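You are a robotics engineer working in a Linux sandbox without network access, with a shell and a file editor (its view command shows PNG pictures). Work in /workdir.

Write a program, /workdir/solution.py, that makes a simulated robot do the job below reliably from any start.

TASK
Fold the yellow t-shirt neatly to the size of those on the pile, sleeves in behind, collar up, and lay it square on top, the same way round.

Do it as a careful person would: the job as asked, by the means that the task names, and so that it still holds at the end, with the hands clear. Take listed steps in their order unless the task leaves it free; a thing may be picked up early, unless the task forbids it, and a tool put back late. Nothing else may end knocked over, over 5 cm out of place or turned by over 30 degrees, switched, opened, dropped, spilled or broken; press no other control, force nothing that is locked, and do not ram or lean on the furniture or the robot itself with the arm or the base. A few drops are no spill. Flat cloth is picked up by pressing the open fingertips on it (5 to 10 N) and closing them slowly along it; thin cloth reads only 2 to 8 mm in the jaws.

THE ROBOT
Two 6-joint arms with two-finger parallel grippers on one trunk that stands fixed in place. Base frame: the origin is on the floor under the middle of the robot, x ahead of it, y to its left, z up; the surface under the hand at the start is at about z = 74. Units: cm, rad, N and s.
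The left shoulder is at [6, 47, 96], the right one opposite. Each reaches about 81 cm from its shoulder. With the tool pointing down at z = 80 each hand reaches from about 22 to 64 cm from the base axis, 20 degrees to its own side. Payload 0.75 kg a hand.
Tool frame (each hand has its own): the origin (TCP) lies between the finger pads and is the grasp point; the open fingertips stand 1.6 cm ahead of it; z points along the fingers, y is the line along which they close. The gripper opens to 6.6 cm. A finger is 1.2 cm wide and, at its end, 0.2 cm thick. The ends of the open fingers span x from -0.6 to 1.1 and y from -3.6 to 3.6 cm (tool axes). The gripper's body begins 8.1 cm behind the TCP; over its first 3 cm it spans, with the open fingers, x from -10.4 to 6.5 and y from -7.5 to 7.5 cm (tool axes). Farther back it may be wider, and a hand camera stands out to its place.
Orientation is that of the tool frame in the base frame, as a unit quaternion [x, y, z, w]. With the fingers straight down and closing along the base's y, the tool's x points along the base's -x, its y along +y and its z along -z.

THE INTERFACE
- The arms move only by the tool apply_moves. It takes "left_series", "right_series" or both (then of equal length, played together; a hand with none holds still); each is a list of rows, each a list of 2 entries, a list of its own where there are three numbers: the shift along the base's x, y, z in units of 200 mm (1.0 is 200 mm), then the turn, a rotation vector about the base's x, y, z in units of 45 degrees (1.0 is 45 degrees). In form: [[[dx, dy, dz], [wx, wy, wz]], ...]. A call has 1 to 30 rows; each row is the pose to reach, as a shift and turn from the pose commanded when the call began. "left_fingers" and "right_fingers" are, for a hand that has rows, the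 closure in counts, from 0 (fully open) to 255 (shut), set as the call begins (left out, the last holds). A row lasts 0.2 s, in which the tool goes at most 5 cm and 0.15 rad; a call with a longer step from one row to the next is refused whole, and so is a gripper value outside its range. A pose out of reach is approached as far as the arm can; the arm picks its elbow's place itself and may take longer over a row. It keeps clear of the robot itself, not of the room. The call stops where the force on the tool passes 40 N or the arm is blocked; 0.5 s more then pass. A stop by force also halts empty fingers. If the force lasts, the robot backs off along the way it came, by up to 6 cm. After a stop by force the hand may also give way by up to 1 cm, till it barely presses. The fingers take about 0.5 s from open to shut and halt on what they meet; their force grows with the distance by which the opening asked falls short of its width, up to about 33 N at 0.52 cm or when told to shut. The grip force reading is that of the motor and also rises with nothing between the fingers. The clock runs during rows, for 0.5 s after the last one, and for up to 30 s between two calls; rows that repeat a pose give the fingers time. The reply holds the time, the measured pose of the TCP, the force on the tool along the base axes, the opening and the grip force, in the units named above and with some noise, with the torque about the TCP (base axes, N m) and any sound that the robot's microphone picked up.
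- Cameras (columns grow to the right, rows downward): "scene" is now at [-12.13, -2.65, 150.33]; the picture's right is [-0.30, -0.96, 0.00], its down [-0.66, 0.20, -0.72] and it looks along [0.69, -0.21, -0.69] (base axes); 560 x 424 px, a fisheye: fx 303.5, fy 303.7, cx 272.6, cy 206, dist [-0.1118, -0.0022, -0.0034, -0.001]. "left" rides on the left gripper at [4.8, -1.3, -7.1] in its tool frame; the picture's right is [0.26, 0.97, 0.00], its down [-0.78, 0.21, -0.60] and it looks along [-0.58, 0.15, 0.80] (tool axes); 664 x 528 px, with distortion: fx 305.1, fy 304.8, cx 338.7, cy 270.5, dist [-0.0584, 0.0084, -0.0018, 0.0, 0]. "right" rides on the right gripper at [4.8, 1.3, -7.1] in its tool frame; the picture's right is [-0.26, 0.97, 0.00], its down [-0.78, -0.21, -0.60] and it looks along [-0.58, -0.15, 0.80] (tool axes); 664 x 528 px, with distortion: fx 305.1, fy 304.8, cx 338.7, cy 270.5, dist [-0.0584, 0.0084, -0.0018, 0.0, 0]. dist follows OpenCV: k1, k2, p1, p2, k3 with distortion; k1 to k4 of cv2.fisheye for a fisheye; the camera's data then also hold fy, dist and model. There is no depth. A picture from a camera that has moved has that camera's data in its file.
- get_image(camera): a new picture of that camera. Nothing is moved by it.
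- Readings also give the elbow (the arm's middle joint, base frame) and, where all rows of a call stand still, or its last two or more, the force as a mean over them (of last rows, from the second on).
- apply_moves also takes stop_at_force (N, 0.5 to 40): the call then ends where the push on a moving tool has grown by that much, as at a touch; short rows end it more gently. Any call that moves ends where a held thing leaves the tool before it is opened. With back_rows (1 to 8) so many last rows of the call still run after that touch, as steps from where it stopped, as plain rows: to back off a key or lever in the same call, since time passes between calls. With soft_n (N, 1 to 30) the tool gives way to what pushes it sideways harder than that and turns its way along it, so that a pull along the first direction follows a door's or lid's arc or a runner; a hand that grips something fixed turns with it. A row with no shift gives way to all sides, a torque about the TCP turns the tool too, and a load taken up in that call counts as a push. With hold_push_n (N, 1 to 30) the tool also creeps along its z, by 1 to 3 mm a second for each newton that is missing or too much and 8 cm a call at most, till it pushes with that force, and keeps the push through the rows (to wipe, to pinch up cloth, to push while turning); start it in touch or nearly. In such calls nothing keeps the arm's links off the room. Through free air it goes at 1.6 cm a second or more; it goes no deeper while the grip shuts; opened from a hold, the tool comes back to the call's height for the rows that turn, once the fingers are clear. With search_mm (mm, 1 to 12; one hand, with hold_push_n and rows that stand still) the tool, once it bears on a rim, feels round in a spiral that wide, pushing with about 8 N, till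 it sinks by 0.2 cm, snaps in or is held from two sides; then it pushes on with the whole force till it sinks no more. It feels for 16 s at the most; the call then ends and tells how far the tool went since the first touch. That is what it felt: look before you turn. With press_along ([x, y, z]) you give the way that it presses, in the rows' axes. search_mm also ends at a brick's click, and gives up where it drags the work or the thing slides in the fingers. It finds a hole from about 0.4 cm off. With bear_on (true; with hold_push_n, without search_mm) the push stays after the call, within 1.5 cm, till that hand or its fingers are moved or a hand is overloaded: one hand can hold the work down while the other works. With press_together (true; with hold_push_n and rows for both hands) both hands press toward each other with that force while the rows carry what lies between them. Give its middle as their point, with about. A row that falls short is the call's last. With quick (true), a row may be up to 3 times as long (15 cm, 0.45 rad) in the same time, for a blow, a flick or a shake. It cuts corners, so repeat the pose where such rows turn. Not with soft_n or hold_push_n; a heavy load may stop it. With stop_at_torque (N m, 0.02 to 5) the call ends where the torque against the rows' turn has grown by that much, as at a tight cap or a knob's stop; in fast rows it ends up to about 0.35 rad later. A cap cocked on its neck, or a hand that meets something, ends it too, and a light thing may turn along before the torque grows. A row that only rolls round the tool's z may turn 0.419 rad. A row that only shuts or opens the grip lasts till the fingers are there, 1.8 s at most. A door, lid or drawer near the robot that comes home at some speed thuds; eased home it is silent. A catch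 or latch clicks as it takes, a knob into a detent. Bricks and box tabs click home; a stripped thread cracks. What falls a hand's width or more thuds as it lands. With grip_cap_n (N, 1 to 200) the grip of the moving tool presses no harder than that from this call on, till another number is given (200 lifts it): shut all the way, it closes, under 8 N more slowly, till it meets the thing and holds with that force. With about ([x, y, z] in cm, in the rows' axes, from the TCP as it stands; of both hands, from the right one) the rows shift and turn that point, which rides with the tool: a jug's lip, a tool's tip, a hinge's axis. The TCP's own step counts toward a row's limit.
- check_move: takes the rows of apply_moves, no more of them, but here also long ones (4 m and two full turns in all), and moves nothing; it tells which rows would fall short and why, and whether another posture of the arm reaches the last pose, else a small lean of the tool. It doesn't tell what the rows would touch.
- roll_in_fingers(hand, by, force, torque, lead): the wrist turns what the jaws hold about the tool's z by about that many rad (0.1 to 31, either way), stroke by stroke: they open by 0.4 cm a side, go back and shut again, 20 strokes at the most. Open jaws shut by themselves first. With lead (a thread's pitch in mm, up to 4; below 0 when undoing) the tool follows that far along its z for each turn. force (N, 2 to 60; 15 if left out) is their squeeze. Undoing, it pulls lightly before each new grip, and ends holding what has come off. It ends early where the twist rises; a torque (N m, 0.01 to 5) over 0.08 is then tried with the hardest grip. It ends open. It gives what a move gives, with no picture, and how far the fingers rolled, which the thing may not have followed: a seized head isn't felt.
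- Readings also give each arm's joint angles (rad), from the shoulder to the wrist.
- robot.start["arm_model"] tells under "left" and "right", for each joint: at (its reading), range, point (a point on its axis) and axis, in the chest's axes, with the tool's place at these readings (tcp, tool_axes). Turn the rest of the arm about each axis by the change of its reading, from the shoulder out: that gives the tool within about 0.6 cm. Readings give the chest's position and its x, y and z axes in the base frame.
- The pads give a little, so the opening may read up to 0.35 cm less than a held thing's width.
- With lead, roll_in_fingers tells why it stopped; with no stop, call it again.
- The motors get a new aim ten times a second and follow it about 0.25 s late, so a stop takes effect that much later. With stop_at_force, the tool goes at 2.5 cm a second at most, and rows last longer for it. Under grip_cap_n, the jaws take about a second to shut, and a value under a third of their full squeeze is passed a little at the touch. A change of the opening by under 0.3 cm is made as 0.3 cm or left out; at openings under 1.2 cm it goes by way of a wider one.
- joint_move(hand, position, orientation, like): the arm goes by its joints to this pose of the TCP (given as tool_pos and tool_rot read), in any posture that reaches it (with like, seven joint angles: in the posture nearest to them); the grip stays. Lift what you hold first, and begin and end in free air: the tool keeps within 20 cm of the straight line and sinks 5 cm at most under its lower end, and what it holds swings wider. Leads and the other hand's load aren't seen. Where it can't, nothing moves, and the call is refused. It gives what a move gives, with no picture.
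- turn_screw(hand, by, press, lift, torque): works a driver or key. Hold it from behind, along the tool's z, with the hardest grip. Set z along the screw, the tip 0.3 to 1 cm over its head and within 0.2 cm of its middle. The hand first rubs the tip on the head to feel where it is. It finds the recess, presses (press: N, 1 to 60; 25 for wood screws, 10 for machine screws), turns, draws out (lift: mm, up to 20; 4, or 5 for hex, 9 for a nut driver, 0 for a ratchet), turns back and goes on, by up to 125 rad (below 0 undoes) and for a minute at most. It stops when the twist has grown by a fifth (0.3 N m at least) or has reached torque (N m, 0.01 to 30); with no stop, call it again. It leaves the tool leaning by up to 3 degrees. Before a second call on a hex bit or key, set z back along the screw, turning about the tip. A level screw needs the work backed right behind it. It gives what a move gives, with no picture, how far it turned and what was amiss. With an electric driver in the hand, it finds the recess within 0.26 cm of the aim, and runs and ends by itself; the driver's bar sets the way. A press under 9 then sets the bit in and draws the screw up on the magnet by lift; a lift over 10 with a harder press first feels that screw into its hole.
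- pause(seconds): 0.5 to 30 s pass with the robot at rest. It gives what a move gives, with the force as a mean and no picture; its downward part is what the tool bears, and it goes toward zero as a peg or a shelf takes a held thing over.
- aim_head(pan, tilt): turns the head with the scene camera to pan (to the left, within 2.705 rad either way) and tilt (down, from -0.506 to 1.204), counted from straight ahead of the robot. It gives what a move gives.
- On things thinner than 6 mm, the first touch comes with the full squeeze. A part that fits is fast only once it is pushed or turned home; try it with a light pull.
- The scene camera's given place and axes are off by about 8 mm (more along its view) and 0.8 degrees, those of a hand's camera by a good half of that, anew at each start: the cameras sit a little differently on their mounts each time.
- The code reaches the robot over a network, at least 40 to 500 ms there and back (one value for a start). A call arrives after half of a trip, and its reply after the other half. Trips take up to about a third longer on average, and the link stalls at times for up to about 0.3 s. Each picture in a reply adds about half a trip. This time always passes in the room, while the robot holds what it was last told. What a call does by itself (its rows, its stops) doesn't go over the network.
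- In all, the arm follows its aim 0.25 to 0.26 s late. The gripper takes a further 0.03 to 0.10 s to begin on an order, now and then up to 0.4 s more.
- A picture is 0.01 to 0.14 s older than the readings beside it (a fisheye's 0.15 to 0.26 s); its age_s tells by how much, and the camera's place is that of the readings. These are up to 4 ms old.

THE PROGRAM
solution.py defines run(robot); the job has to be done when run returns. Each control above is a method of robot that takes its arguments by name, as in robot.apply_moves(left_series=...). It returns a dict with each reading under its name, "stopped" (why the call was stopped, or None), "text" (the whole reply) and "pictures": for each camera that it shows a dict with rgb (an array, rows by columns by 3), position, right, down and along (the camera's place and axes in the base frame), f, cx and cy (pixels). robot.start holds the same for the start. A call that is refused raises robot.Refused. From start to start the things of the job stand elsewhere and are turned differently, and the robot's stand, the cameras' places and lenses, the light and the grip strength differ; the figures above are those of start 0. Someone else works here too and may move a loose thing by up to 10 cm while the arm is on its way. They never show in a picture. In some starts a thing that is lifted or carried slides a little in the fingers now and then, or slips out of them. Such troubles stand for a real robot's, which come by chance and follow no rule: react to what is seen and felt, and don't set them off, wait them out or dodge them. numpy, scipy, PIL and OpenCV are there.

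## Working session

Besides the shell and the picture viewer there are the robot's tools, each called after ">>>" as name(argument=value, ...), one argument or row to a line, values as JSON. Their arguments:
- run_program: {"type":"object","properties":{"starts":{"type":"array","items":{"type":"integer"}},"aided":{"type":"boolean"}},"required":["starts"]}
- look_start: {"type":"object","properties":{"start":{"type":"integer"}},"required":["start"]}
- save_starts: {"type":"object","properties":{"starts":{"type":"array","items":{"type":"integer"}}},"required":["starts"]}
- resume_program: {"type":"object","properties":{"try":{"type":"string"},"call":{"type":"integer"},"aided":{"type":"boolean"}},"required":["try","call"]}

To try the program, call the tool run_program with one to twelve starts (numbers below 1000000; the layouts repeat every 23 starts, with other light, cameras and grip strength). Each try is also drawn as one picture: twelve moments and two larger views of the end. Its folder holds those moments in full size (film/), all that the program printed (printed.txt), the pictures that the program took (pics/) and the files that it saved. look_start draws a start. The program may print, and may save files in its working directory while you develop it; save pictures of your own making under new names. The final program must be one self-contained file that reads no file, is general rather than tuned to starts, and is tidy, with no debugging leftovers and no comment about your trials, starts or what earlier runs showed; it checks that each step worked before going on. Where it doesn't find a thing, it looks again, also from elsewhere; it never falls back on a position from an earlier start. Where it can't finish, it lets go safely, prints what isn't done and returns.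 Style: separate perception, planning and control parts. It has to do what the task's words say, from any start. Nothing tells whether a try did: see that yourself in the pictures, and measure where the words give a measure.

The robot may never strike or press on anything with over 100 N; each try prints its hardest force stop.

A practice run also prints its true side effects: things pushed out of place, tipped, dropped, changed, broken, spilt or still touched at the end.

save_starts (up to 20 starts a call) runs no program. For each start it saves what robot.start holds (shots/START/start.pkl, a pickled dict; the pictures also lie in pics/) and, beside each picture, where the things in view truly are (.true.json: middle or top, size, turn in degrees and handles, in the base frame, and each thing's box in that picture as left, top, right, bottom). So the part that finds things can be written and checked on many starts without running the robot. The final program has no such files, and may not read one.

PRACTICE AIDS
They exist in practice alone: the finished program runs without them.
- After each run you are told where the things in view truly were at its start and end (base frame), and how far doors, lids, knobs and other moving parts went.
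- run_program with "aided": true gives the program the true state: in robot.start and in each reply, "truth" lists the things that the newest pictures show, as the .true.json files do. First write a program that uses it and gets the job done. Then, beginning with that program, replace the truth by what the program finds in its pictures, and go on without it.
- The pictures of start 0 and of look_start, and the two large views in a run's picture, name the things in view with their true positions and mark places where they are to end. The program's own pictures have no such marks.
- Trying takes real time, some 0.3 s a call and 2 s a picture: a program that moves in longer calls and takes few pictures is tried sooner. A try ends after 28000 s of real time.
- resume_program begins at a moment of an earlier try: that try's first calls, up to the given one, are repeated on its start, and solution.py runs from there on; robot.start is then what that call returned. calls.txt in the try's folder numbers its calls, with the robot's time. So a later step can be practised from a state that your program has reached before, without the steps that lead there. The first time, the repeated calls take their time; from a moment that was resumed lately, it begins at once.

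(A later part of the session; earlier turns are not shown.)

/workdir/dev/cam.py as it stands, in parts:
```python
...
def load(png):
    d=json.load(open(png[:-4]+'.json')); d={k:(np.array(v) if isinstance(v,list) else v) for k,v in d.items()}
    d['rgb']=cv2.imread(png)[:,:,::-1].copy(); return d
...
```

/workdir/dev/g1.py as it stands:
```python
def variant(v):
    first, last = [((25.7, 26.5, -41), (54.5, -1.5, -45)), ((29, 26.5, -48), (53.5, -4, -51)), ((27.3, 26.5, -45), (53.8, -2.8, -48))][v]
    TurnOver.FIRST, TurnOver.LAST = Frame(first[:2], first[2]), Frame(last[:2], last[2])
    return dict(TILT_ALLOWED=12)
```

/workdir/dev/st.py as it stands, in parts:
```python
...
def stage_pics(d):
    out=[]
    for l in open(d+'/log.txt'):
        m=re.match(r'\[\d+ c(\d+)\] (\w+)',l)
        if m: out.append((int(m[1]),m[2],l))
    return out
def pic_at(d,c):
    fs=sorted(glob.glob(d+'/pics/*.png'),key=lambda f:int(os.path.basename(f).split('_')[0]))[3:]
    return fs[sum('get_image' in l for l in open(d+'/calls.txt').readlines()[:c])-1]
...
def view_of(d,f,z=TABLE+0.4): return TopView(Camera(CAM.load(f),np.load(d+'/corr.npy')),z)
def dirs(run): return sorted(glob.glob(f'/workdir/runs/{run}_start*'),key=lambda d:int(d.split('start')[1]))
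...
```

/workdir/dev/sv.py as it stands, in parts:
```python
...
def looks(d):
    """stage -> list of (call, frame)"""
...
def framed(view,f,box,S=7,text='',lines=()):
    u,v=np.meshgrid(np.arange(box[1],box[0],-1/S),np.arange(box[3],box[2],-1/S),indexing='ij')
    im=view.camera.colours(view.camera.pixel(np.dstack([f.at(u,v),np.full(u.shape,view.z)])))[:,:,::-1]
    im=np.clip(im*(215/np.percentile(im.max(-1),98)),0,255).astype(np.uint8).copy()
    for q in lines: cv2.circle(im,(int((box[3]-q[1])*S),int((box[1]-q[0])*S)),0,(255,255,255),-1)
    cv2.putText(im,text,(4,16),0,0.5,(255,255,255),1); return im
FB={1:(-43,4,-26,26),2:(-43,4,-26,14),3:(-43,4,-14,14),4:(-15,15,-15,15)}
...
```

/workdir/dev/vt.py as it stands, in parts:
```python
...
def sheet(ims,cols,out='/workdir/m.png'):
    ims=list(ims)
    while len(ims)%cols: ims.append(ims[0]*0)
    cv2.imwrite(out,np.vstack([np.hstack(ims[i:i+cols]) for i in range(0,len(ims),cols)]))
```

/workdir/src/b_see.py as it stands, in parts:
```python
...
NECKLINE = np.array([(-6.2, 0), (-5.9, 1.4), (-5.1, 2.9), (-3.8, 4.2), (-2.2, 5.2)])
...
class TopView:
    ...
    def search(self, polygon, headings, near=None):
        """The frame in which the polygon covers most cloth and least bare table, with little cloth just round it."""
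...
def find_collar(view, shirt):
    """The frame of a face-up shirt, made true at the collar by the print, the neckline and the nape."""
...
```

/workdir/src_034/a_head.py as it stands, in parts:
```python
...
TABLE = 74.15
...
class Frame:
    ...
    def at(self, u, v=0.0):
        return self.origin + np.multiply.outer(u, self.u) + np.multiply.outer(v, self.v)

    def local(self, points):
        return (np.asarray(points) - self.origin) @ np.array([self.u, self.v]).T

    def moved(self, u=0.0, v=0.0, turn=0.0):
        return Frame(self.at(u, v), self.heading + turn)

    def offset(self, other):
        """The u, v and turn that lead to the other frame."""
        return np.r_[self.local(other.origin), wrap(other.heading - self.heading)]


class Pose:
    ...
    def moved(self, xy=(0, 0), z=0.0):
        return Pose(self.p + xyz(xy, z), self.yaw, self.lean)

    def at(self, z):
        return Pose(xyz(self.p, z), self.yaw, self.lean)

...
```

View /workdir/m.png

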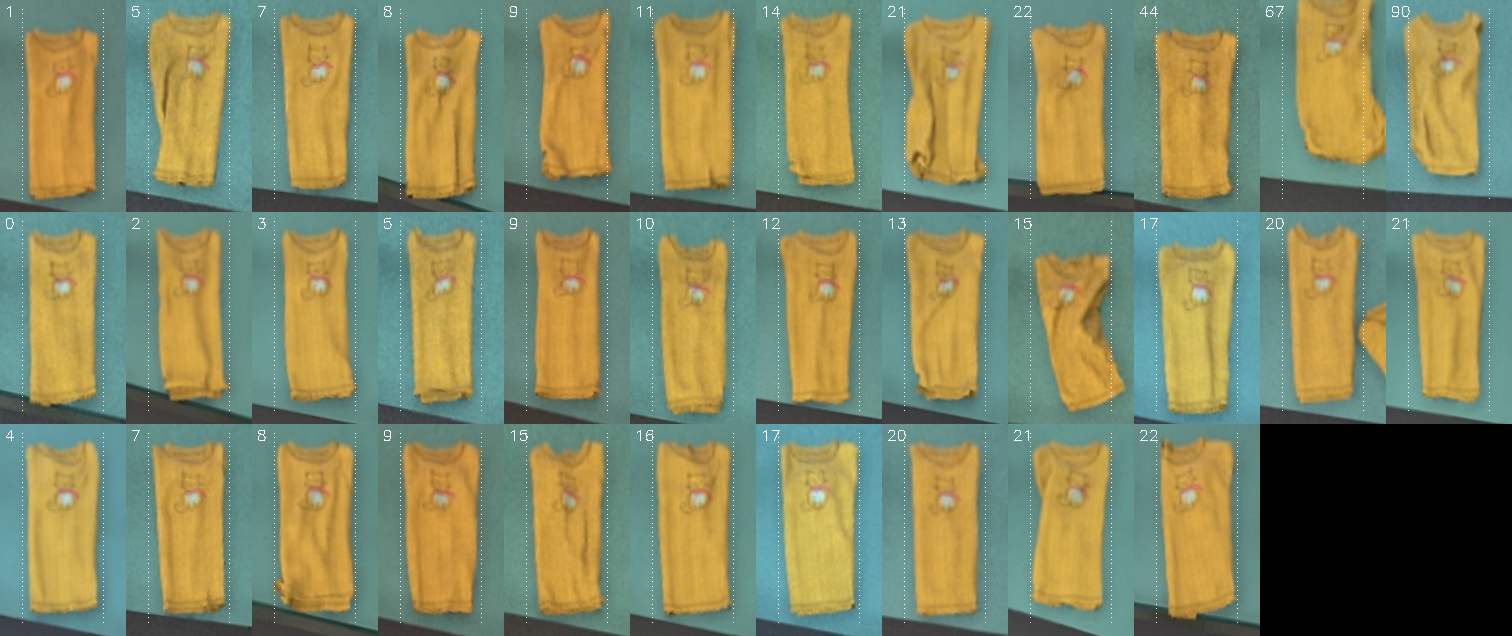

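```bash
cd /workdir; sed -n '/^class OntoPile/,/^class Push/p' src_034/c_plan.py; grep -n "HALF_FOLD" src_034/b_see.py src_034/a_head.py | head; cd dev; python3 an8.py 032 034 | cut -c1-250
```

```text
class OntoPile(Fold):
    """Hangs the strip in half from its two edges and lays it on the pile from the collar's end."""
    opening, thickness = 4.6, 0.25
    BITE, TILT, LEAN, TAUT = 1.6, 9, 35, 0.3
    FIRST, LAST, ASIDE = 11.5, -6.2, 6      # the hands' first and last place along the pile, and across it
    PITCH = 0

    def __init__(self, arms, strip, width, pile):
        self.middle, self.pile, self.grips = strip.moved(-HALF_FOLD), pile, {}
        for h, least in (('left', -15), ('right', 20)):
            point = xyz(self.middle.at(0, SIDE[h] * (width / 2 - self.BITE)), TABLE + 0.3)
            poses = [Pose(point, strip.heading, pitch * strip.u - SIDE[h] * (self.TILT + max(0, pitch - 30) / 2) * strip.v) for pitch in range(least, 51, 2)]
            self.grips[h] = next((pose for pose in poses if arms[h].stretch(pose) < 58.2), poses[-1])
        self.further, self.heading = {h: -0.3 * SIDE[h] * strip.v for h in HANDS}, pile.heading
        self.outward = {h: SIDE[h] * pile.v for h in HANDS}

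    def way(self, grips):
        aside = {h: self.middle.local(grips[h].p[:2])[1] + self.TAUT * SIDE[h] for h in HANDS}
        pile, hang = self.pile, LENGTH - HALF_FOLD - 0.5

        def hands(frame, z, pitch=self.PITCH):
            return {h: Pose(xyz(frame.at(0, aside[h]), grips[h].p[2] + z), frame.heading, pitch * frame.u - SIDE[h] * self.LEAN * frame.v) for h in HANDS}

        return [({h: grips[h].moved(z=2.5) for h in HANDS}, 2), (hands(self.middle, hang), 2.5), (hands(pile.moved(self.FIRST, 14), PILE_HEIGHT + hang), 2.5),
                (hands(pile.moved(self.FIRST), PILE_HEIGHT + hang), 2), (hands(pile.moved(self.FIRST - 0.5), PILE_HEIGHT + hang - 3), 1.5),
                (hands(pile.moved(1), PILE_HEIGHT + 10), 1.8), (hands(pile.moved(self.LAST), PILE_HEIGHT + 2.2, 0), 1.8)]

    @classmethod
    def misplacement(cls, arms, pile):
        """How far a pile lies beyond the left hand's reach, too near the arms' plate or the strip, or turned too far."""
        return np.array([np.linalg.norm(pile.at(cls.FIRST, cls.ASIDE) - arms['left'].shoulder[:2]) - 75.5,
                         MOUNT_EDGE + 3.5 - pile.at(cls.LAST, np.array([-1, 1]) * (cls.ASIDE + 2.5))[:, 0].min(),
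                         pile.at(*outline_of(FOLDED).T)[:, 1].max() + 5.5, (abs(wrap(pile.heading - 5)) - 25) / 4])


class Push:
src_034/b_see.py:16:CREASE_AT_COLLAR, CREASE_AT_HEM, HALF_FOLD = 8.3, 6.6, 17.3
src_034/b_see.py:221:        for u in (-5, -HALF_FOLD):
src_034/b_see.py:224:        strip = Frame(middles[1], bearing(middles[0] - middles[1])).moved(HALF_FOLD)
   0 strip neck [-0.2  1.4] hem [-38.6   2.7 -35.8  -2.5] top 76.3 | pile err [ 0.1 -0.5 -0.2] | neck [8.8 5.4] far [12.4 -7.2] mid 2.6 w 19.6 near u [-11.3  -8.8] mid -0.5 w 13.9 hem [ 4.3 10.6  4.8 -8. ]
   2 strip neck [0.3 1.2] hem [-36.3   1.6 -36.5  -4.2] top 76.9 | pile err [ 0.2 -0.1 -0.4] | neck [10.1  1.1] far [10.1 -7.6] mid 1.2 w 17.7 near u [ -9.2 -10.4] mid 0.4 w 13.4 hem [ 0.9  4.5  3.8 -5.5]
   3 strip neck [0.1 0.4] hem [-38.4   1.2 -37.5  -2. ] top 76.6 | pile err [ 0.1 -0.6 -0.2] | neck [10.3  0.5] far [ 9.1 -9.7] mid -0.3 w 18.8 near u [-9.4 -9.7] mid 1.2 w 12.6 hem [ 7.1  5.4  4.8 -3.6]
   5 strip neck [-0.1  0.9] hem [-38.3   0.8 -37.3   0.8] top 76.9 | pile err [-0.2 -0.4  0.4] | neck [8.9 1.8] far [ 9.8 -9.6] mid 0.1 w 19.4 near u [-10.6 -10.1] mid -0.4 w 12.0 hem [ 6.9  4.8  5.  -5.8]
  10 strip neck [-2.9  0.5] hem [-37.4  -0.6 -36.8  -0.5] top 77.0 | pile err [ 0.  -0.1 -0.2] | neck [6.8 0.4] far [ 8.3 -7.8] mid 0.3 w 16.1 near u [-10.8  -9.3] mid -0.7 w 13.4 hem [ 8.2  7.5  9.  -5. ]
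  12 strip neck [-0.5 -0.7] hem [-37.7   0.4 -37.2   1.9] top 76.5 | pile err [-0.4 -0.2 -0.1] | neck [ 7.  -3.2] far [  7.9 -10.3] mid -1.2 w 18.2 near u [-10.6 -11.3] mid -0.1 w 13.1 hem [ 6.3  4.1  5.6 -1.3]
  13 strip neck [0.2 0.8] hem [-38.1   1.9 -37.3  -0.6] top 76.4 | pile err [ 0.2 -0.3 -0.5] | neck [9.4 2.6] far [11.7 -9.8] mid 0.9 w 21.5 near u [-10.3  -9.4] mid -0.0 w 15.5 hem [ 4.6  3.1  4.9 -5.6]
  15 strip neck [-5.3  0.8] hem [-37.7  -3.9 -35.4  -4.6] top 79.8 | pile err [0.1 0.1 0.6] | neck [6.2 2.6] far [10.7 -8.4] mid 1.1 w 19.1 near u [-10.6  -6. ] mid -1.3 w 15.7 hem [ 5.2 -1.7  6.6 -9.3]
  17 strip neck [-2.6  0.1] hem [-37.2  -0.1 -36.5  -2.9] top 76.9 | pile err [0.3 0.2 0.1] | neck [6.4 0.3] far [ 6.8 -9.7] mid -1.4 w 16.5 near u [-10.1  -9.6] mid -0.5 w 15.1 hem [ 9.2  5.4  8.2 -5.8]
  20 strip neck [-0.6  1.1] hem [-37.7   0.  -36.2  -0.4] top 76.4 | pile err [-2.5 12.7 22.6] | neck [  6.2 -13.8] far [ -6.6 -23.6] mid -15.1 w 17.0 near u [ -8.7 -15. ] mid -8.2 w 12.4 hem [  5.3 -10.9  -0.  -18. ]
  21 strip neck [0.5 0. ] hem [-37.4  -1.2 -38.2   0.1] top 76.5 | pile err [ 0.  -0.4 -0.8] | neck [ 9.7 -0.1] far [ 10.4 -10.2] mid 0.1 w 20.6 near u [-10.3  -9.6] mid 0.0 w 13.0 hem [ 5.9  4.8  5.3 -3.2]
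   4 strip neck [0.1 0.3] hem [-38.3   1.9 -37.   -3.1] top 76.6 | pile err [ 0.1 -0.2 -1.1] | neck [8.7 3.1] far [ 10.  -11.2] mid -0.6 w 21.2 near u [-8.6 -8.6] mid 0.5 w 15.1 hem [  7.9   7.1   6.5 -10.2]
   7 strip neck [0.1 0. ] hem [-37.7   1.5 -37.2   0. ] top 76.7 | pile err [-0.1  0.1 -1.1] | neck [8.9 1.8] far [ 10.1 -10.7] mid -0.3 w 20.8 near u [ -9.3 -10.3] mid -0.5 w 15.7 hem [ 5.4  7.1  3.  -7.6]
   8 strip neck [-0.   1.4] hem [-32.8   9.7 -36.5  -4.9] top 77.4 | pile err [-0.1  0.7 -0.7] | neck [9.6 5.5] far [  9.6 -11.6] mid -1.0 w 21.2 near u [-7.3 -8. ] mid 0.6 w 15.7 hem [ 9.6  9.   6.5 -9.8]
   9 strip neck [0.  0.7] hem [-37.2  -0.3 -37.6  -3. ] top 76.5 | pile err [ 0.6 -0.1  0.3] | neck [7.9 5.7] far [ 11.3 -10. ] mid 0.7 w 21.3 near u [-10.3  -8. ] mid -0.1 w 15.7 hem [ 5.4  7.6  3.9 -8.9]
  15 strip neck [-0.8  0.7] hem [-38.4   1.6 -37.4  -3.5] top 77.0 | pile err [ 0.1 -0.2 -0.5] | neck [ 8.4 -1.6] far [ 11.9 -11.8] mid 0.0 w 23.7 near u [-8.9 -9.8] mid -0.9 w 14.9 hem [ 5.3  6.   4.1 -8.9]
  16 strip neck [-0.   0.7] hem [-38.2   2.2 -37.   -2.3] top 76.7 | pile err [0.1 0.2 0.1] | neck [9.5 1.1] far [ 11.2 -11.8] mid -0.3 w 23.0 near u [-8.3 -9.8] mid -1.1 w 15.7 hem [ 5.5  5.9  5.7 -8.7]
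  17 strip neck [0.3 1.4] hem [-37.4   0.2 -36.8  -1.1] top 76.7 | pile err [ 0.2  0.1 -0.2] | neck [8.3 2.6] far [  7.1 -11.9] mid -2.4 w 19.0 near u [ -8.7 -10.2] mid -0.2 w 15.1 hem [ 5.8  6.9  3.8 -8.3]
  20 strip neck [-0.4  0.2] hem [-37.2   1.4 -38.2  -0.8] top 76.4 | pile err [-0.3 -0.2 -0.6] | neck [8.  4.2] far [ 7.3 -9.7] mid -1.2 w 17.0 near u [ -9.  -10.7] mid 3.5 w 12.9 hem [ 5.1  6.1  4.3 -7.8]
  21 strip neck [ 0.6 -1.1] hem [-38.4   2.6 -38.5  -2.2] top 77.3 | pile err [ 0.  -0.2  0.4] | neck [9.8 1.3] far [ 12.  -10.6] mid 0.7 w 22.6 near u [-9.6 -6.6] mid -0.7 w 17.6 hem [ 6.6  8.4  3.9 -8. ]
  22 strip neck [0.2 4. ] hem [-39.    1.9 -35.5  -4.2] top 76.8 | pile err [ 0.1 -0.2 -1. ] | neck [8.  5.9] far [12.8 -6.5] mid 3.2 w 19.3 near u [-9.  -8.9] mid 0.4 w 16.4 hem [ 2.9  8.2  3.4 -9.2]
```

```bash
cd /workdir; grep -h "watch" runs/034_start4/log.txt runs/034_start7/log.txt runs/033_start0/log.txt runs/031_start1/log.txt | cut -c1-260
```

```text
[173 c82] watch hover (44.7,12.6,11) dz -0.4 span 12.8 w 4.58 4.65 neck [16.8  0.6 -0.3] hem [-20.1   1.5  -0.3] [-18.7  -3.4  -0.3] sleeve [12.5  2.2  0.2] [ 9.1 -4.9 -0.4]
[178 c86] watch pinched (44.8,12.7,12) dz -0.4 span 11.8 w 0.32 0.3 neck [16.4  0.4 -0.3] hem [-19.8   2.1  -0.3] [-18.6  -2.9  -0.3] sleeve [12.2  2.2 -0. ] [ 8.6 -5.  -0.4]
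[181 c88] watch lifted (44.3,12.5,10) dz 0.9 span 12.7 w 0.32 0.3 neck [16.4  1.3 -2. ] hem [-19.3   1.7  -2. ] [-17.9  -3.3  -2. ] sleeve [12.   2.9 -1.6] [ 8.9 -4.5 -2.1]
[184 c90] watch hanging (45.3,12.8,12) dz 0.1 span 12.4 w 0.3 0.29 neck [  2.5   3.  -14.6] hem [ -2.3   5.2 -18.4] [ -1.3  -8.8 -17.6] sleeve [  0.6  -3.3 -16.4] [  0.3   6.1 -14.9]
[190 c93] watch over (47.6,-20.8,1) dz -1.1 span 12.9 w 0.3 0.3 neck [  2.8   2.6 -14.8] hem [ -1.4   5.6 -20.1] [ -2.1  -9.7 -16.8] sleeve [  0.3  -3.9 -16.2] [  1.4   5.4 -15.3]
[192 c95] watch touch (47.0,-20.8,0) dz -1.0 span 13.1 w 0.3 0.3 neck [  2.3   2.6 -14.8] hem [ -1.7   6.7 -19.6] [ -1.9  -9.4 -17. ] sleeve [  0.2  -3.9 -16.2] [  0.8   5.7 -15.3]
[198 c98] watch down (30.0,-20.7,0) dz -0.7 span 13.5 w 0.3 0.3 neck [14.8  2.5 -2.1] hem [14.2  6.6 -2.1] [ 12.8 -10.6  -3.1] sleeve [14.2 -3.2 -2.4] [13.   5.7 -1.3]
[150 c82] watch hover (43.0,12.2,8) dz 0.0 span 12.4 w 4.58 4.63 neck [17.1  0.4 -0.2] hem [-19.4   0.9  -0.2] [-18.9  -0.6  -0.2] sleeve [11.1  2.9 -0. ] [10.4 -4.  -0.3]
[155 c87] watch pinched (43.1,12.4,9) dz -0.2 span 11.2 w 0.34 0.39 neck [16.5 -0.1 -0.2] hem [-19.1   1.1  -0.2] [-18.5  -0.3  -0.2] sleeve [10.6  2.5  0. ] [ 9.9 -4.4 -0.3]
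[156 c89] watch lifted (43.0,12.5,8) dz 0.3 span 11.4 w 0.34 0.36 neck [16.4  0.3 -2. ] hem [-18.9   0.5  -2. ] [-18.3  -0.9  -2. ] sleeve [10.5  2.8 -1.8] [10.1 -4.3 -2.1]
[159 c91] watch hanging (43.7,12.7,9) dz -0.1 span 11.5 w 0.34 0.36 neck [  4.    2.6 -12.8] hem [ -3.3   6.3 -19.1] [ -3.3  -5.7 -16.2] sleeve [  1.3  -0.2 -13. ] [  2.6   2.8 -12.3]
[164 c94] watch over (37.8,-23.4,7) dz -1.3 span 12.1 w 0.34 0.36 neck [  3.5   1.5 -12.9] hem [ -3.3   6.7 -19.4] [ -3.4  -6.6 -16. ] sleeve [  0.6  -1.3 -12.8] [  2.2   2.2 -12.5]
[166 c96] watch touch (37.5,-23.8,7) dz 0.1 span 12.2 w 0.34 0.36 neck [  3.3   2.9 -13. ] hem [ -2.7   7.4 -18.7] [ -3.5  -5.8 -16.7] sleeve [  0.6  -1.  -13.6] [  1.9   3.  -12.3]
[170 c99] watch down (22.5,-25.2,5) dz 0.3 span 12.7 w 0.34 0.36 neck [14.8  2.2 -2.6] hem [11.4  7.4 -2.3] [ 9.  -7.2 -2.3] sleeve [10.8 -1.6 -2.6] [11.9  3.8 -2.6]
[187 c6] watch hover (42.7,13.3,12) dz 0.4 span 12.2 w 4.66 4.59 neck [19.7  1.6 -0.6] hem [-18.1   2.6  -1.1] [-15.2  -2.6  -0.6] sleeve [14.6  4.  -0.3] [10.5 -5.9 -0.7]
[194 c12] watch pinched (43.3,13.8,12) dz -0.1 span 10.6 w 0.43 0.42 neck [18.7  1.3 -0.1] hem [-18.4   2.2  -0.3] [-15.3  -3.5  -0.1] sleeve [13.5  3.7  0.2] [ 9.5 -6.3 -0.2]
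[198 c16] watch lifted (42.7,13.4,12) dz 1.0 span 11.4 w 0.43 0.42 neck [18.6  1.6 -1.9] hem [-17.9   2.3  -2.1] [-14.7  -3.3  -1.9] sleeve [13.3  4.  -1.6] [ 9.6 -6.2 -2. ]
[202 c20] watch hanging (43.6,13.5,12) dz 0.9 span 11.2 w 0.42 0.4 neck [  3.5   3.6 -16.7] hem [ -5.2   6.5 -15.7] [ -4.6  -5.3 -11.8] sleeve [  1.6   1.1 -15.7] [ -0.    1.5 -14.2]
[210 c25] watch over (52.0,-16.8,17) dz -0.7 span 11.7 w 0.42 0.4 neck [  2.8   2.6 -17.1] hem [ -5.4   4.8 -16.5] [ -4.5  -6.7 -11.1] sleeve [  1.2   0.  -15.8] [  0.1   2.3 -15.1]
[213 c29] watch touch (51.0,-17.1,17) dz 0.2 span 12.0 w 0.42 0.42 neck [  2.5   3.3 -17.2] hem [ -6.    5.5 -16. ] [ -4.4  -6.  -11.6] sleeve [  1.1   0.6 -16.1] [ -0.2   2.5 -15. ]
[220 c34] watch down (33.6,-22.1,15) dz -0.3 span 12.5 w 0.46 0.42 neck [18.7  2.1 -3.1] hem [10.1  5.  -2.1] [ 5.7 -5.2 -1.8] sleeve [15.5 -0.2 -1.5] [14.   2.9 -2.7]
```

```bash
cd /workdir; ls -la --time-style=+%H:%M dev/*.py | awk '{print $6,$5,$7}' | sort | tr '\n' ';'; echo; grep -n "^class \|^def \|\"\"\"" dev/e[1-9].py dev/v[1-9].py dev/w[1-9].py dev/z[1-4].py dev/x[12].py dev/g1.py dev/p1.py | cut -c1-170 | head -150
```

```text
10:22 1491 dev/e1.py;10:22 2782 dev/lib0.py;10:27 664 dev/mont.py;10:29 2038 dev/cam.py;10:31 1963 dev/e2.py;10:31 3318 dev/lib1.py;10:37 1368 dev/e3.py;10:42 1195 dev/kin.py;10:42 1556 dev/an3b.py;10:42 740 dev/an3.py;10:45 2747 dev/e4.py;10:45 363 dev/mk.py;10:51 988 dev/e5.py;10:55 1254 dev/ops.py;10:55 5336 dev/e6.py;11:11 6704 dev/e7.py;11:21 596 dev/om.py;11:23 7112 dev/e8.py;11:47 3435 dev/head8.py;11:47 768 dev/t1.py;12:00 1627 dev/t2.py;12:09 503 dev/cmp.py;12:27 2582 dev/p1.py;12:30 9005 dev/e9.py;12:30 9646 dev/ctl.py;12:47 530 dev/v1.py;12:47 975 dev/v2.py;12:49 2143 dev/v3.py;12:54 838 dev/v4.py;12:56 1070 dev/vt.py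;12:57 187 dev/w1.py;12:57 481 dev/mk2.py;13:24 2141 dev/v5.py;13:26 1281 dev/w2.py;13:28 882 dev/v6.py;13:29 1822 dev/v7.py;13:29 2159 dev/v8.py;13:33 1431 dev/st.py;13:33 268 dev/w3.py;13:33 812 dev/v9.py;14:06 736 dev/w4.py;14:09 309 dev/w5.py;14:55 3584 dev/w6.py;15:27 780 dev/lay.py;15:30 706 dev/pw.py;15:32 1532 dev/w7.py;16:08 1176 dev/an7.py;16:08 496 dev/z1.py;16:10 894 dev/z2.py;16:11 831 dev/z4.py;16:11 872 dev/z3.py;16:16 1498 dev/w8.py;16:51 1943 dev/cu.py;16:52 2239 dev/sv.py;16:57 1124 dev/mkx.py;16:57 1384 dev/x1.py;17:55 1036 dev/an8.py;18:00 276 dev/g1.py;18:03 1034 dev/t3.py;18:04 1441 dev/w9.py;19:09 635 dev/t4.py;19:10 3019 dev/edge.py;19:10 302 dev/t5.py;19:10 3430 dev/x2.py;19:30 1317 dev/watch.py;19:30 1663 dev/w10.py;19:30 3246 dev/dry.py;19:30 6802 dev/tail.py;19:57 2368 dev/ft2.py;19:57 710 dev/ft.py;19:58 1170 dev/t6.py;19:58 555 dev/pw2.py;19:58 793 dev/pu.py;19:58 821 dev/dr.py;20:09 403 dev/cu2.py;20:12 1548 dev/x3.py;
dev/e1.py:1:def run(robot):
dev/e2.py:1:def run(robot):
dev/e3.py:1:def run(robot):
dev/e4.py:1:def run(robot):
dev/e5.py:1:def short(t): return ' | '.join(l for l in t.split('\n') if not l.startswith(('left_', 'right_', 'chest', 'head', 'left joints', 'right joints')))
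dev/e5.py:2:def run(robot):
dev/e6.py:1:def probe(robot, b):
dev/e6.py:15:def tuck(b, pts, inward, H, op=5, lean=0, out=0.0, pics=True):
dev/e6.py:16:    """pts: hand -> xy on the crease"""
dev/e6.py:27:def run(robot):
dev/e7.py:1:def grip_pose(b, h, xy, yaw, z=TABLE, slack=25, limit=57.5, lean0=0):
dev/e7.py:2:    """Least awkward pose with both fingertips level, closing about along unit(yaw + 90)."""
dev/e7.py:16:def pinch(b, poses, opening=5, force=7, level=TABLE):
dev/e7.py:23:def turned(r, outward, deg):
dev/e7.py:24:    """r turned so that the fingers point against outward"""
dev/e7.py:28:def release(b, hs, outward, far=2.5, op=2.5):
dev/e7.py:33:def tuck(b, pts, ends, outward, H, yaws, op=5, lean0=None, level=TABLE, zend=0.8):
dev/e7.py:43:def aside(b):
dev/e7.py:51:def run(robot):
dev/e8.py:1:def grip_pose(b, h, xy, yaw, z=TABLE, slack=25, limit=57.5, lean0=0):
dev/e8.py:2:    """Least awkward pose with both fingertips level, closing about along unit(yaw + 90)."""
dev/e8.py:16:def pinch(b, poses, opening=5, force=6, level=TABLE):
dev/e8.py:33:def turned(r, outward, deg):
dev/e8.py:34:    """r turned so that the fingers point against outward"""
dev/e8.py:38:def release(b, hs, outward, far=2.5, op=2.5):
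dev/e8.py:43:def tuck(b, pts, ends, outward, H, yaws, op=5, lean0=None, level=TABLE, zend=0.8):
dev/e8.py:53:def aside(b):
dev/e8.py:62:def run(robot):
dev/e8.py:68:def job(robot):
dev/e9.py:1:def grip_pose(b, h, xy, yaw, z=TABLE, slack=25, limit=57.5, lean0=0):
dev/e9.py:2:    """Least awkward pose with both fingertips level, closing about along unit(yaw + 90)."""
dev/e9.py:16:def pinch(b, poses, opening=5, force=6, level=TABLE):
dev/e9.py:33:def turned(r, outward, deg):
dev/e9.py:34:    """r turned so that the fingers point against outward"""
dev/e9.py:38:def release(b, hs, outward, far=2.5, op=2.5):
dev/e9.py:43:def tuck(b, pts, ends, outward, H, yaws, op=5, lean0=None, level=TABLE, zend=0.8):
dev/e9.py:53:def aside(b):
dev/e9.py:62:def run(robot):
dev/e9.py:68:def pair(m, beta, S, z, lean=(0, 0)):
dev/e9.py:72:def look(b, yaws):
dev/e9.py:79:def job(robot):
dev/v2.py:10:def outl(P):
dev/v2.py:13:def unpack(x):
dev/v3.py:2:def calib(pic,t):
dev/v5.py:3:def onplane(cam, uv, z):
dev/v5.py:8:def true_corr(pic,T):
dev/v7.py:12:def feature(pose,b):  # what the detector finds: a little behind the tip, off the middle
dev/v7.py:14:def resid(s,h,dq,b,ks=GOOD,x=None):
dev/v8.py:4:def lin(s):
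dev/v8.py:17:def solve(s,ks,sig=0.6,fix=False):
dev/v8.py:27:def score(ks):
dev/w1.py:2:def variant(v):
dev/w2.py:5:def run(robot):
dev/w3.py:2:def variant(v):
dev/w4.py:2:def variant(v): return {}
dev/w4.py:3:def run(robot):
dev/w5.py:2:def variant(v):
dev/w6.py:2:def variant(v):
dev/w6.py:6:def across(frame, z, half):
dev/w6.py:8:def grips_across(arms, frame, half, z):
dev/w6.py:11:def plan_half_fold(arms, strip, pile):
dev/w6.py:24:def plan_n5(arms, view, pile):
dev/w6.py:34:def do(self):
dev/w7.py:2:def variant(v): return dict(V=v)
dev/w7.py:3:def close_up(job): pass
dev/w7.py:4:def do(self):
dev/w8.py:2:def variant(v):
dev/w8.py:8:def close_up(job):
dev/w9.py:2:def variant(v):
dev/w9.py:8:def close_up(job):
dev/z2.py:2:def spot(view,frame):
dev/x1.py:2:def way(self, grips):
dev/x1.py:12:def carry(self, way):
dev/x1.py:20:def run(robot):
dev/x2.py:1:class ByEdges(Fold):
dev/x2.py:29:def watch(hands, tag):
dev/x2.py:41:def carry(self, way):
dev/x2.py:47:def lay_on_pile(self, heading):
dev/x2.py:51:def run(robot):
dev/g1.py:1:def variant(v):
dev/p1.py:1:def chk(b, tag, ways):
dev/p1.py:14:def pair(m, beta, S, z, lean=(0, 0)):
dev/p1.py:18:def job(robot):
```

```bash
cd /workdir; cat dev/w6.py; sed -n 60,140p dev/e8.py | cut -c1-220; cat dev/mkx.py dev/x1.py
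```

```text
USE_TRUTH = True
def variant(v):
    return dict(MODE='RRRRZZZZYYYY'[v], CREASE_AT_HEM=(5.5, 6.2, 7, 6.2, 8, 8, 7.3, 7.3, 8.3, 8.3, 8.3, 7.5)[v], CREASE_AT_COLLAR=(9, 8.8, 8.6, 9.3, 8.5, 8.5, 8.7, 8.7, 8.6, 8.6, 8.6, 8.8)[v],
                LIFT=(0, 0, 0, 0, 15, 13, 15, 17, 15, 16.5, 15, 16.5)[v], N5=((3.2, 4.5), (4, 5.5), (2.2, 4.5), (3.2, 3.5))[v % 4])
LEAN2 = 35
def across(frame, z, half):
    return {h: Pose(xyz(frame.at(0, SIDE[h] * half), TABLE + z), frame.heading - SIDE[h] * 90, -SIDE[h] * LEAN2 * frame.v) for h in HANDS}
def grips_across(arms, frame, half, z):
    return {h: grip_pose(arms[h], frame.at(0, SIDE[h] * half), frame.heading - SIDE[h] * 90, LEAN2, TABLE + z) for h in HANDS}
hanging_half_fold = plan_half_fold
def plan_half_fold(arms, strip, pile):
    if MODE == 'R': return hanging_half_fold(arms, strip, pile)
    g = HALF_FOLD_GRIP; middle = strip.moved(-HALF_FOLD - (0.5 if MODE == 'Y' else 0)); grips = grips_across(arms, middle, g, 0.3); g += 0.1
    if MODE == 'Z':
        last = pile.moved(FOLDED[0, 0] + FOLD_BEYOND_GRIP); first = pile.moved(17)
        way = [(across(middle.moved(1), 3, g), 2), (across(middle.moved(8), LIFT, g), 2.2), (across(first.moved(0, 12, 15), LIFT, g), 2.2), (across(first.moved(0, -1), LIFT, g), 2),
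               (across(pile.moved(11), LIFT - 1, g), 1.8), (across(pile.moved(1), PILE_HEIGHT + 4, g), 1.8), (across(last, PILE_HEIGHT + 2.2, g), 1.8)]
        return grips, way, last.moved(turn=180)
    back = min(17.5, (middle.origin[0] - 28.3) / middle.u[0])
    last = middle.moved(-back)
    way = [(across(middle.moved(1.5), 3, g), 2), (across(middle.moved(9), LIFT, g), 2.2), (across(middle.moved(0), LIFT, g), 2), (across(last.moved(7), LIFT - 5, g), 1.8), (across(last, 2.0, g), 1.8)]
    STATE['packet'] = last.moved(HALF_FOLD - 1.5)
    return grips, way, last.moved(turn=180)
def plan_n5(arms, view, pile):
    p = STATE['packet']
    left, right = side_edges(view, p, -15, -4); p = p.moved(0, (left - right) / 2)
    end = np.mean([view.edge(p.at(-8, s * np.array([5.5, 6, 6.5])), p.u) for s in (1, -1)]) - 8
    s, _ = true_things(); log('on table: end', end, 'fold', view.edge(p.at(-8, np.array([-4., 0, 4])), -p.u) + 8, 'neck', p.local(s['neck'][:2]), 'hem', p.local(np.array(s['own_corners'])[:2, :2]).ravel(), 'corners', p.local(np.array(s['corners'])[:, :2]).ravel(), s['top_z'])
    line = p.moved(end - N5[0]); g = 6.0; grips = grips_across(arms, line, g, 0.8); g += 0.1
    last = pile.moved(9.0 - N5[0] + 0.5); free = 19.5 - N5[0] + 1; first = last.moved(-free + 0.5)
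    way = [(across(line.moved(-1), 3.5, g), 2), (across(line.moved(-8), free + 2, g), 2.5), (across(first.moved(3, 16), PILE_HEIGHT + free + 2, g), 2.5), (across(first, PILE_HEIGHT + free + 1.5, g), 2),
           (across(first.moved(1.5), PILE_HEIGHT + free - 2, g), 1.5), (across(first.moved(free / 2), PILE_HEIGHT + free / 2, g), 1.8), (across(last, PILE_HEIGHT + 2.2, g), 1.8)]
    return grips, way, last
def do(self):
    self.calibrate()
    heading = self.fold_second_side(self.fold_first_side(self.turn_over()))
    home = self.see_pile(self.look(heading - 90, self.pile.heading + 90))
    self.slide_pile(Frame((36, -17.6), 0), np.array([2, 1.5, 10]))
    self.lay_on_pile(heading)
    if MODE == 'Y':
        self.fold((heading - 90, heading + 90), lambda camera, view: plan_n5(self.arms, TopView(camera, TABLE + 1.5), self.see_pile(camera)) if not STATE.update(v=0) else 0, N5[1])
    self.pile_level += 0.7
    self.pile_outline = outline_about(TopView(self.look(-60, 0), self.pile_level), self.pile)
Job.do = do


def run(robot):
    try: job(robot)
    except Exception:
        import traceback; log(traceback.format_exc()[-500:])


def job(robot):
    b = Rig(robot); v = key(robot, KEYS); log('variant', v)
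    robot.aim_head(pan=0.0, tilt=0.9)
    shirt, pile = truth(robot)
    c = np.array(shirt['own_corners'])[:, :2]; o = (c[0] + c[1]) / 2; ev = (c[1] - c[0]) / np.linalg.norm(c[1] - c[0]); eu = np.array([ev[1], -ev[0]])
    P = lambda u, w: o + u * eu + w * ev
    S = {'left': 1, 'right': -1}
    fv = v % 3
    u0, v0, yw = 3.0, (13.0, 13.6, 12)[fv], 90
    g = {h: grip_pose(b, h, P(u0, s * v0), bearing(eu) - s * yw, slack=0) for h, s in S.items()}
    pinch(b, g, 5)
    half = v0 + (0.3, 0, -0.3)[fv]
    a = -8; e = unit(a); n = unit(a + 90); land = np.array([24.0, 5.0]); L = 35.5 - u0
    def line(m, z, lean, a=a):
        return {h: Pose(xyz(m + s * half * unit(a + 90), z), attitude(a - s * yw, lean * unit(a))) for h, s in S.items()}
    def go(*ls, **kw): b.through({h: [l[h] for l in ls] for h in S}, **kw)
    go(line(P(u0 + 1, 0), 78, 0, bearing(eu)), line(P(u0 + 6, 0), 94, 10, bearing(eu)), line(land + e * 3, TABLE + L + 4, 15), line(land - e, TABLE + L + 4, 15), step=[2.5, 3.5, 3.5, 2]); b.show('hang')
    go(line(land + e * 2.5, TABLE + L - 2, 10), line(land + e * L / 2, TABLE + L / 2, 0), line(land + e * (L - 2.5), TABLE + 3, 0), line(land + e * L, TABLE + 1.5, 0), step=[2, 2.5, 2.5, 2]); b.show('laid')
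    release(b, HANDS, e, far=2.5, op=3)
    shirt = aside(b)

    c = np.array(shirt['own_corners'])[:, :2]; neck = np.array(shirt['neck'][:2])
    e = (c[0] + c[1]) / 2 - neck; e /= np.linalg.norm(e); n = unit(bearing(e) + 90)
    Q = lambda d, w: neck + d * e + w * n
    a = bearing(e)
    ends = {'left': np.array([28.5, -9.0]), 'right': np.array([53.5, -9.0])}
    pts = {'left': Q(4.5, -9), 'right': Q(29.5, -9)}
    tuck(b, pts, ends, unit(-90), {'left': 13.5, 'right': 8}, {'left': a, 'right': a}, lean0={'left': 8})
    shirt = aside(b)
    neck = np.array(shirt['neck'][:2]); e, n = unit(0), unit(90)
    pts = {'right': Q(4.5, 9), 'left': Q(29.5, 9)}
    tuck(b, pts, {h: p + n * 0.5 for h, p in pts.items()}, n, {'right': 13.5, 'left': 8}, {'left': 0, 'right': 0}, lean0={'right': 8})
    shirt = aside(b)
    neck = np.array(shirt['neck'][:2])
    cv = (v // 3) % 4
    h = 'right'
    if cv < 3:
        w = (6.5, 7.5, 6)[fv]
        pts = {'left': Q(19, w), 'right': Q(19, -w)}
        tuck(b, pts, {h: p + e * 1 for h, p in pts.items()}, e, {h: 19 for h in S}, {'left': 90, 'right': -90}, lean0={h: -20 for h in S}, level=TABLE + 0.3, zend=1.3, op=(5, 5, 4)[fv])
        shirt = aside(b)
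        b.through({'left': [Pose([30, 5, 96], attitude(0, (-15, 0)))]}, width={'left': FULL}); b.pic('left')
        b.through({'left': [Pose([30, 34, 96], attitude(-20))]})
        neck = np.array(shirt['neck'][:2])
        mid = Q((16.5, 18.3, 20)[cv], 0)
    else:
        mid = Q(19, 0)
    pinch(b, {h: grip_pose(b, h, mid, 90, slack=10)}, 5, level=TABLE + 1); b.pic(h)
    b.through({h: [b.arm[h].goal.moved(-1, 0, 3), Pose(xyz(mid + [-12, -3], 98), attitude(90))]}, step=2); b.show('up', [h]); b.pic('scene')
    e = unit(pile['yaw'] + 90); pc = np.array(pile['centre'][:2]); py = bearing(e) - 90
    over = xyz(pc + e * 12, 100); st = b.arm[h].goal.p
    b.through({h: [Pose(st + (over - st) * k, attitude(90 + (py - 90) * k)) for k in (0.33, 0.67, 1)]}, step=3); b.show('over', [h]); b.pic('scene')
    b.through({h: [Pose(xyz(pc + e * 9, 96), attitude(py)), Pose(xyz(pc + e * 1, 88.5), attitude(py)), Pose(xyz(pc - e * 8.5, 79.6), attitude(py))]}, step=1.5); b.show('laid', [h]); b.pic('scene'); b.pic(h)
    release(b, [h], -e, op=3)
    b.through({h: [Pose(xyz(pc - e * 8, 100), attitude(bearing(e), -e * 10))]}, width={h: FULL}); b.pic(h)
    aside(b)
"""mkx.py variant.py try 'python assignments' : builds solution.py for resume_program"""
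import sys, pickle, glob, re, numpy as np
d=f'/workdir/runs/{sys.argv[2]}'; s=sys.argv[2].split('start')[1]
st=pickle.load(open(f'/workdir/shots/{s}/start.pkl','rb'))
line=[l for l in open(d+'/log.txt') if 'calibrated' in l][0]
nums=[list(map(float,x.split())) for x in re.findall(r'\[([^\]c]*)\]',line)]
src=''.join(open(f).read() for f in sorted(glob.glob('/workdir/src/[a-e]_*.py')))
pre=f"\nMODEL={st['arm_model']!r}\nCORR=np.array({np.load(d+'/corr.npy').tolist()})\nOFFS={dict(left=nums[1],right=nums[2])}\n"
pre=pre.replace('array(','np.array(').replace('np.np.','np.')
body='''
def resumed(robot):
    robot.start.setdefault('arm_model', MODEL)
    job = Job(Proxy(robot)); job.correction = CORR; np.save('corr.npy', CORR)
    for h, arm in job.arms.items(): arm.calibrate(np.radians(OFFS[h]))
    return job
'''
open('/workdir/solution.py','w').write(src+open('/workdir/dev/tail.py').read()+pre+body+open(sys.argv[1]).read()+'\n'+(sys.argv[3] if len(sys.argv)>3 else '')+f'\nTAG={sys.argv[3] if len(sys.argv)>3 else ""!r}\n')
PICS = False; PITCH = 0; APART = 0.1; DRAG = 0; SHORT = 0
def way(self, grips):
    aside = {h: self.middle.local(grips[h].p[:2])[1] + APART * SIDE[h] for h in HANDS}
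    first, free = self.last.moved(HALF_FOLD - 0.5 - SHORT), PILE_HEIGHT + HALF_FOLD + 2
    def hands(frame, z, pitch=0):
        return {h: Pose(xyz(frame.at(0, aside[h]), TABLE + z), frame.heading - SIDE[h] * 90, -SIDE[h] * self.LEAN * frame.v + pitch * frame.u) for h in HANDS}
    return [(hands(self.middle, 3), 2), (hands(self.middle, free - PILE_HEIGHT), 2.5), (hands(first.moved(0, 16), free), 2.5),
            (hands(first, free, PITCH), 2), (hands(first.moved(-1), free - 4, PITCH), 1.5),
            (hands(first.moved(-9.5), PILE_HEIGHT + 9.5, PITCH), 1.8), (hands(self.last, PILE_HEIGHT + 2.2, PITCH / 2), 1.8)]
OntoPile.way = way
old_carry = Hands.carry
def carry(self, way):
    if PICS:
        for part in (way[:1], way[1:3], way[3:4], way[4:5]):
            self.follow(part)
            for c in ('scene', 'left', 'right'): self.robot.get_image(camera=c)
        way = way[5:]
    old_carry(self, way)
Hands.carry = carry
def run(robot):
    job = resumed(robot); log(TAG); job.pile = Frame((35.5, -16.8), -6)
    try:
        job.lay_on_pile(11)
        outline_about(TopView(job.look(-60, -6), TABLE + 4), job.pile)
        close_up(job)
    except Exception: log(traceback.format_exc()[-600:])
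```

```bash
cd /workdir/dev; cat > t7.py <<'E'
from sv import *
num=lambda s:np.array(list(map(float,s.split())))
out=[]
for r in sys.argv[1:]:
  for d in dirs(r):
    s=d.split('start')[1]
    T=json.load(open(sorted(glob.glob(f'/workdir/shots/{s}/pics/*scene*.true.json'))[-1]))['things']
    L=stage_pics(d); fr=lambda l:np.array(list(map(float,re.search(r'\((-?[\d.]+),(-?[\d.]+),(-?\d+)\)',l).groups())))
    try:
        sh=fr([l for c,k,l in L if k=='shirt'][0]); pl=fr([l for c,k,l in L if k=='pile'][0])
    except IndexError: continue
    neck=[t for t in T if 'neck' in t][0]['neck']; top=max([t for t in T if 'size' in t],key=lambda t:t['centre'][2])
    out.append(f"{d[-11:].split('/')[-1]}:{np.linalg.norm(sh[:2]-neck[:2]):.1f}/{np.linalg.norm(pl[:2]-top['centre'][:2]):.1f}")
print(*out)
E
python3 t7.py 026 028 032 034
cat > t8.py <<'E'
"""find_collar on the packet against the truth"""
from sv import *
num=lambda s:np.array(list(map(float,s.split())))
ims=[]
for r in sys.argv[1:]:
  for d in dirs(r):
    lk=looks(d)
    if 4 not in lk: continue
    c,pile=lk[4][0]; L=stage_pics(d); pk=[l for cc,k,l in L if k=='packet'][0]
    neck=num(re.search(r'neck \[(.*?)\]',pk)[1]); mv=num(re.search(r'moved \[(.*?)\]',pk)[1]); neck=pile.local(pile.moved(*mv).at(*neck))
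    view=view_of(d,pic_at(d,c),TABLE+6)
    try:
        f=find_collar(view,pile.moved(10.5)); e=pile.offset(f.moved(-0.7)); print(d[-11:],'true',neck.round(1),'seen',e.round(1),'err',(e[:2]-neck).round(1))
        lines=pile.local(f.at(*np.vstack([NECKLINE,NECKLINE*[1,-1],[[0,4.8],[0,-4.8]]]).T))
    except Trouble as t: print(d[-11:],neck,t); lines=[]
    ims.append(framed(view,pile,FB[4],6,d.split('start')[1],list(lines)+[(u,s*9) for u in np.arange(-10,11) for s in(1,-1)]+[(s*9.95,v) for v in np.arange(-9,10) for s in(1,-1)]))
sheet(ims,8)
E
python3 t8.py 028 032
```

```text
026_start6:0.7/0.4 026_start21:0.7/0.5 026_start29:0.7/0.2 026_start44:0.6/0.6 026_start52:0.9/0.4 026_start67:1.1/0.4 026_start75:0.8/0.2 026_start90:0.7/0.4 026_start98:0.6/0.2 26_start113:0.6/0.4 26_start121:0.7/0.4 26_start136:0.6/0.4 028_start1:0.4/0.3 028_start5:1.0/0.4 028_start7:1.0/0.2 028_start8:0.8/0.5 028_start9:0.6/0.9 028_start11:0.9/0.2 028_start14:0.6/0.6 028_start21:0.7/0.5 028_start22:0.7/0.6 028_start44:0.5/0.6 028_start67:1.1/0.4 028_start90:0.7/0.4 032_start0:0.7/1.0 032_start2:0.6/0.4 032_start3:0.6/0.7 032_start5:1.0/0.4 032_start9:0.7/0.8 032_start10:1.1/0.2 032_start12:1.3/0.6 032_start13:0.8/0.6 032_start15:0.7/0.3 032_start17:1.0/0.3 032_start20:1.2/0.6 032_start21:0.6/0.5 034_start4:0.7/0.4 034_start7:1.0/0.2 034_start8:0.9/0.9 034_start9:0.5/0.9 034_start15:0.8/0.3 034_start16:1.0/0.1 034_start17:1.0/0.3 034_start18:2.8/3.2 034_start20:1.2/0.6 034_start21:0.7/0.5 034_start22:0.8/0.6
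/028_start1 true [10.1  1.6] seen [8.9 0.7 7. ] err [-1.2 -0.9]
/028_start5 true [9.5 0.8] seen [9.1 1.4 7. ] err [-0.4  0.5]
/028_start7 true [9.8 0.9] seen [11.7 -0.5  5. ] err [ 1.9 -1.4]
/028_start8 true [7.5 4.1] seen [ 7.1  4.4 16. ] err [-0.4  0.3]
/028_start9 true [10.7  1.7] seen [11.9  1.  11. ] err [ 1.3 -0.7]
028_start11 true [10.  -1.2] seen [12.7 -2.7  3. ] err [ 2.7 -1.5]
028_start14 true [10.3 -0.4] seen [12.1 -0.3 -1. ] err [1.8 0. ]
028_start21 true [10.1  0. ] seen [14.  1.  5.] err [3.9 1. ]
028_start22 true [10.1  2.5] seen [9.4 1.9 4. ] err [-0.6 -0.6]
028_start44 true [9.8 0.1] seen [ 7.3  0.5 11. ] err [-2.5  0.4]
028_start67 true [4.  0.4] seen [10.4 -2.4 -2. ] err [ 6.4 -2.9]
028_start90 true [10.5 -0.6] seen [11.9  2.  -1. ] err [1.4 2.6]
/032_start0 true [8.9 4.9] seen [ 8.2  5.5 24. ] err [-0.8  0.7]
/032_start2 [10.31  0.93] the collar does not show
/032_start3 true [10.4 -0.1] seen [10.7  0.1  1. ] err [0.3 0.2]
/032_start5 true [8.7 1.5] seen [ 9.6  1.1 12. ] err [ 0.9 -0.3]
032_start10 true [6.8 0.3] seen [ 7.7 -0.3  4. ] err [ 0.9 -0.5]
032_start12 true [ 6.6 -3.4] seen [ 8.3 -3.7  0. ] err [ 1.7 -0.3]
032_start13 true [9.6 2.2] seen [10.2  0.9  8. ] err [ 0.5 -1.3]
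032_start15 true [6.3 2.8] seen [ 6.5  2.7 11. ] err [ 0.3 -0. ]
032_start17 true [6.7 0.5] seen [ 7.  -0.1  3. ] err [ 0.3 -0.6]
032_start20 [8.43 2.44] the collar does not show
032_start21 true [ 9.7 -0.6] seen [ 9.5 -0.5  8. ] err [-0.2  0.1]
```

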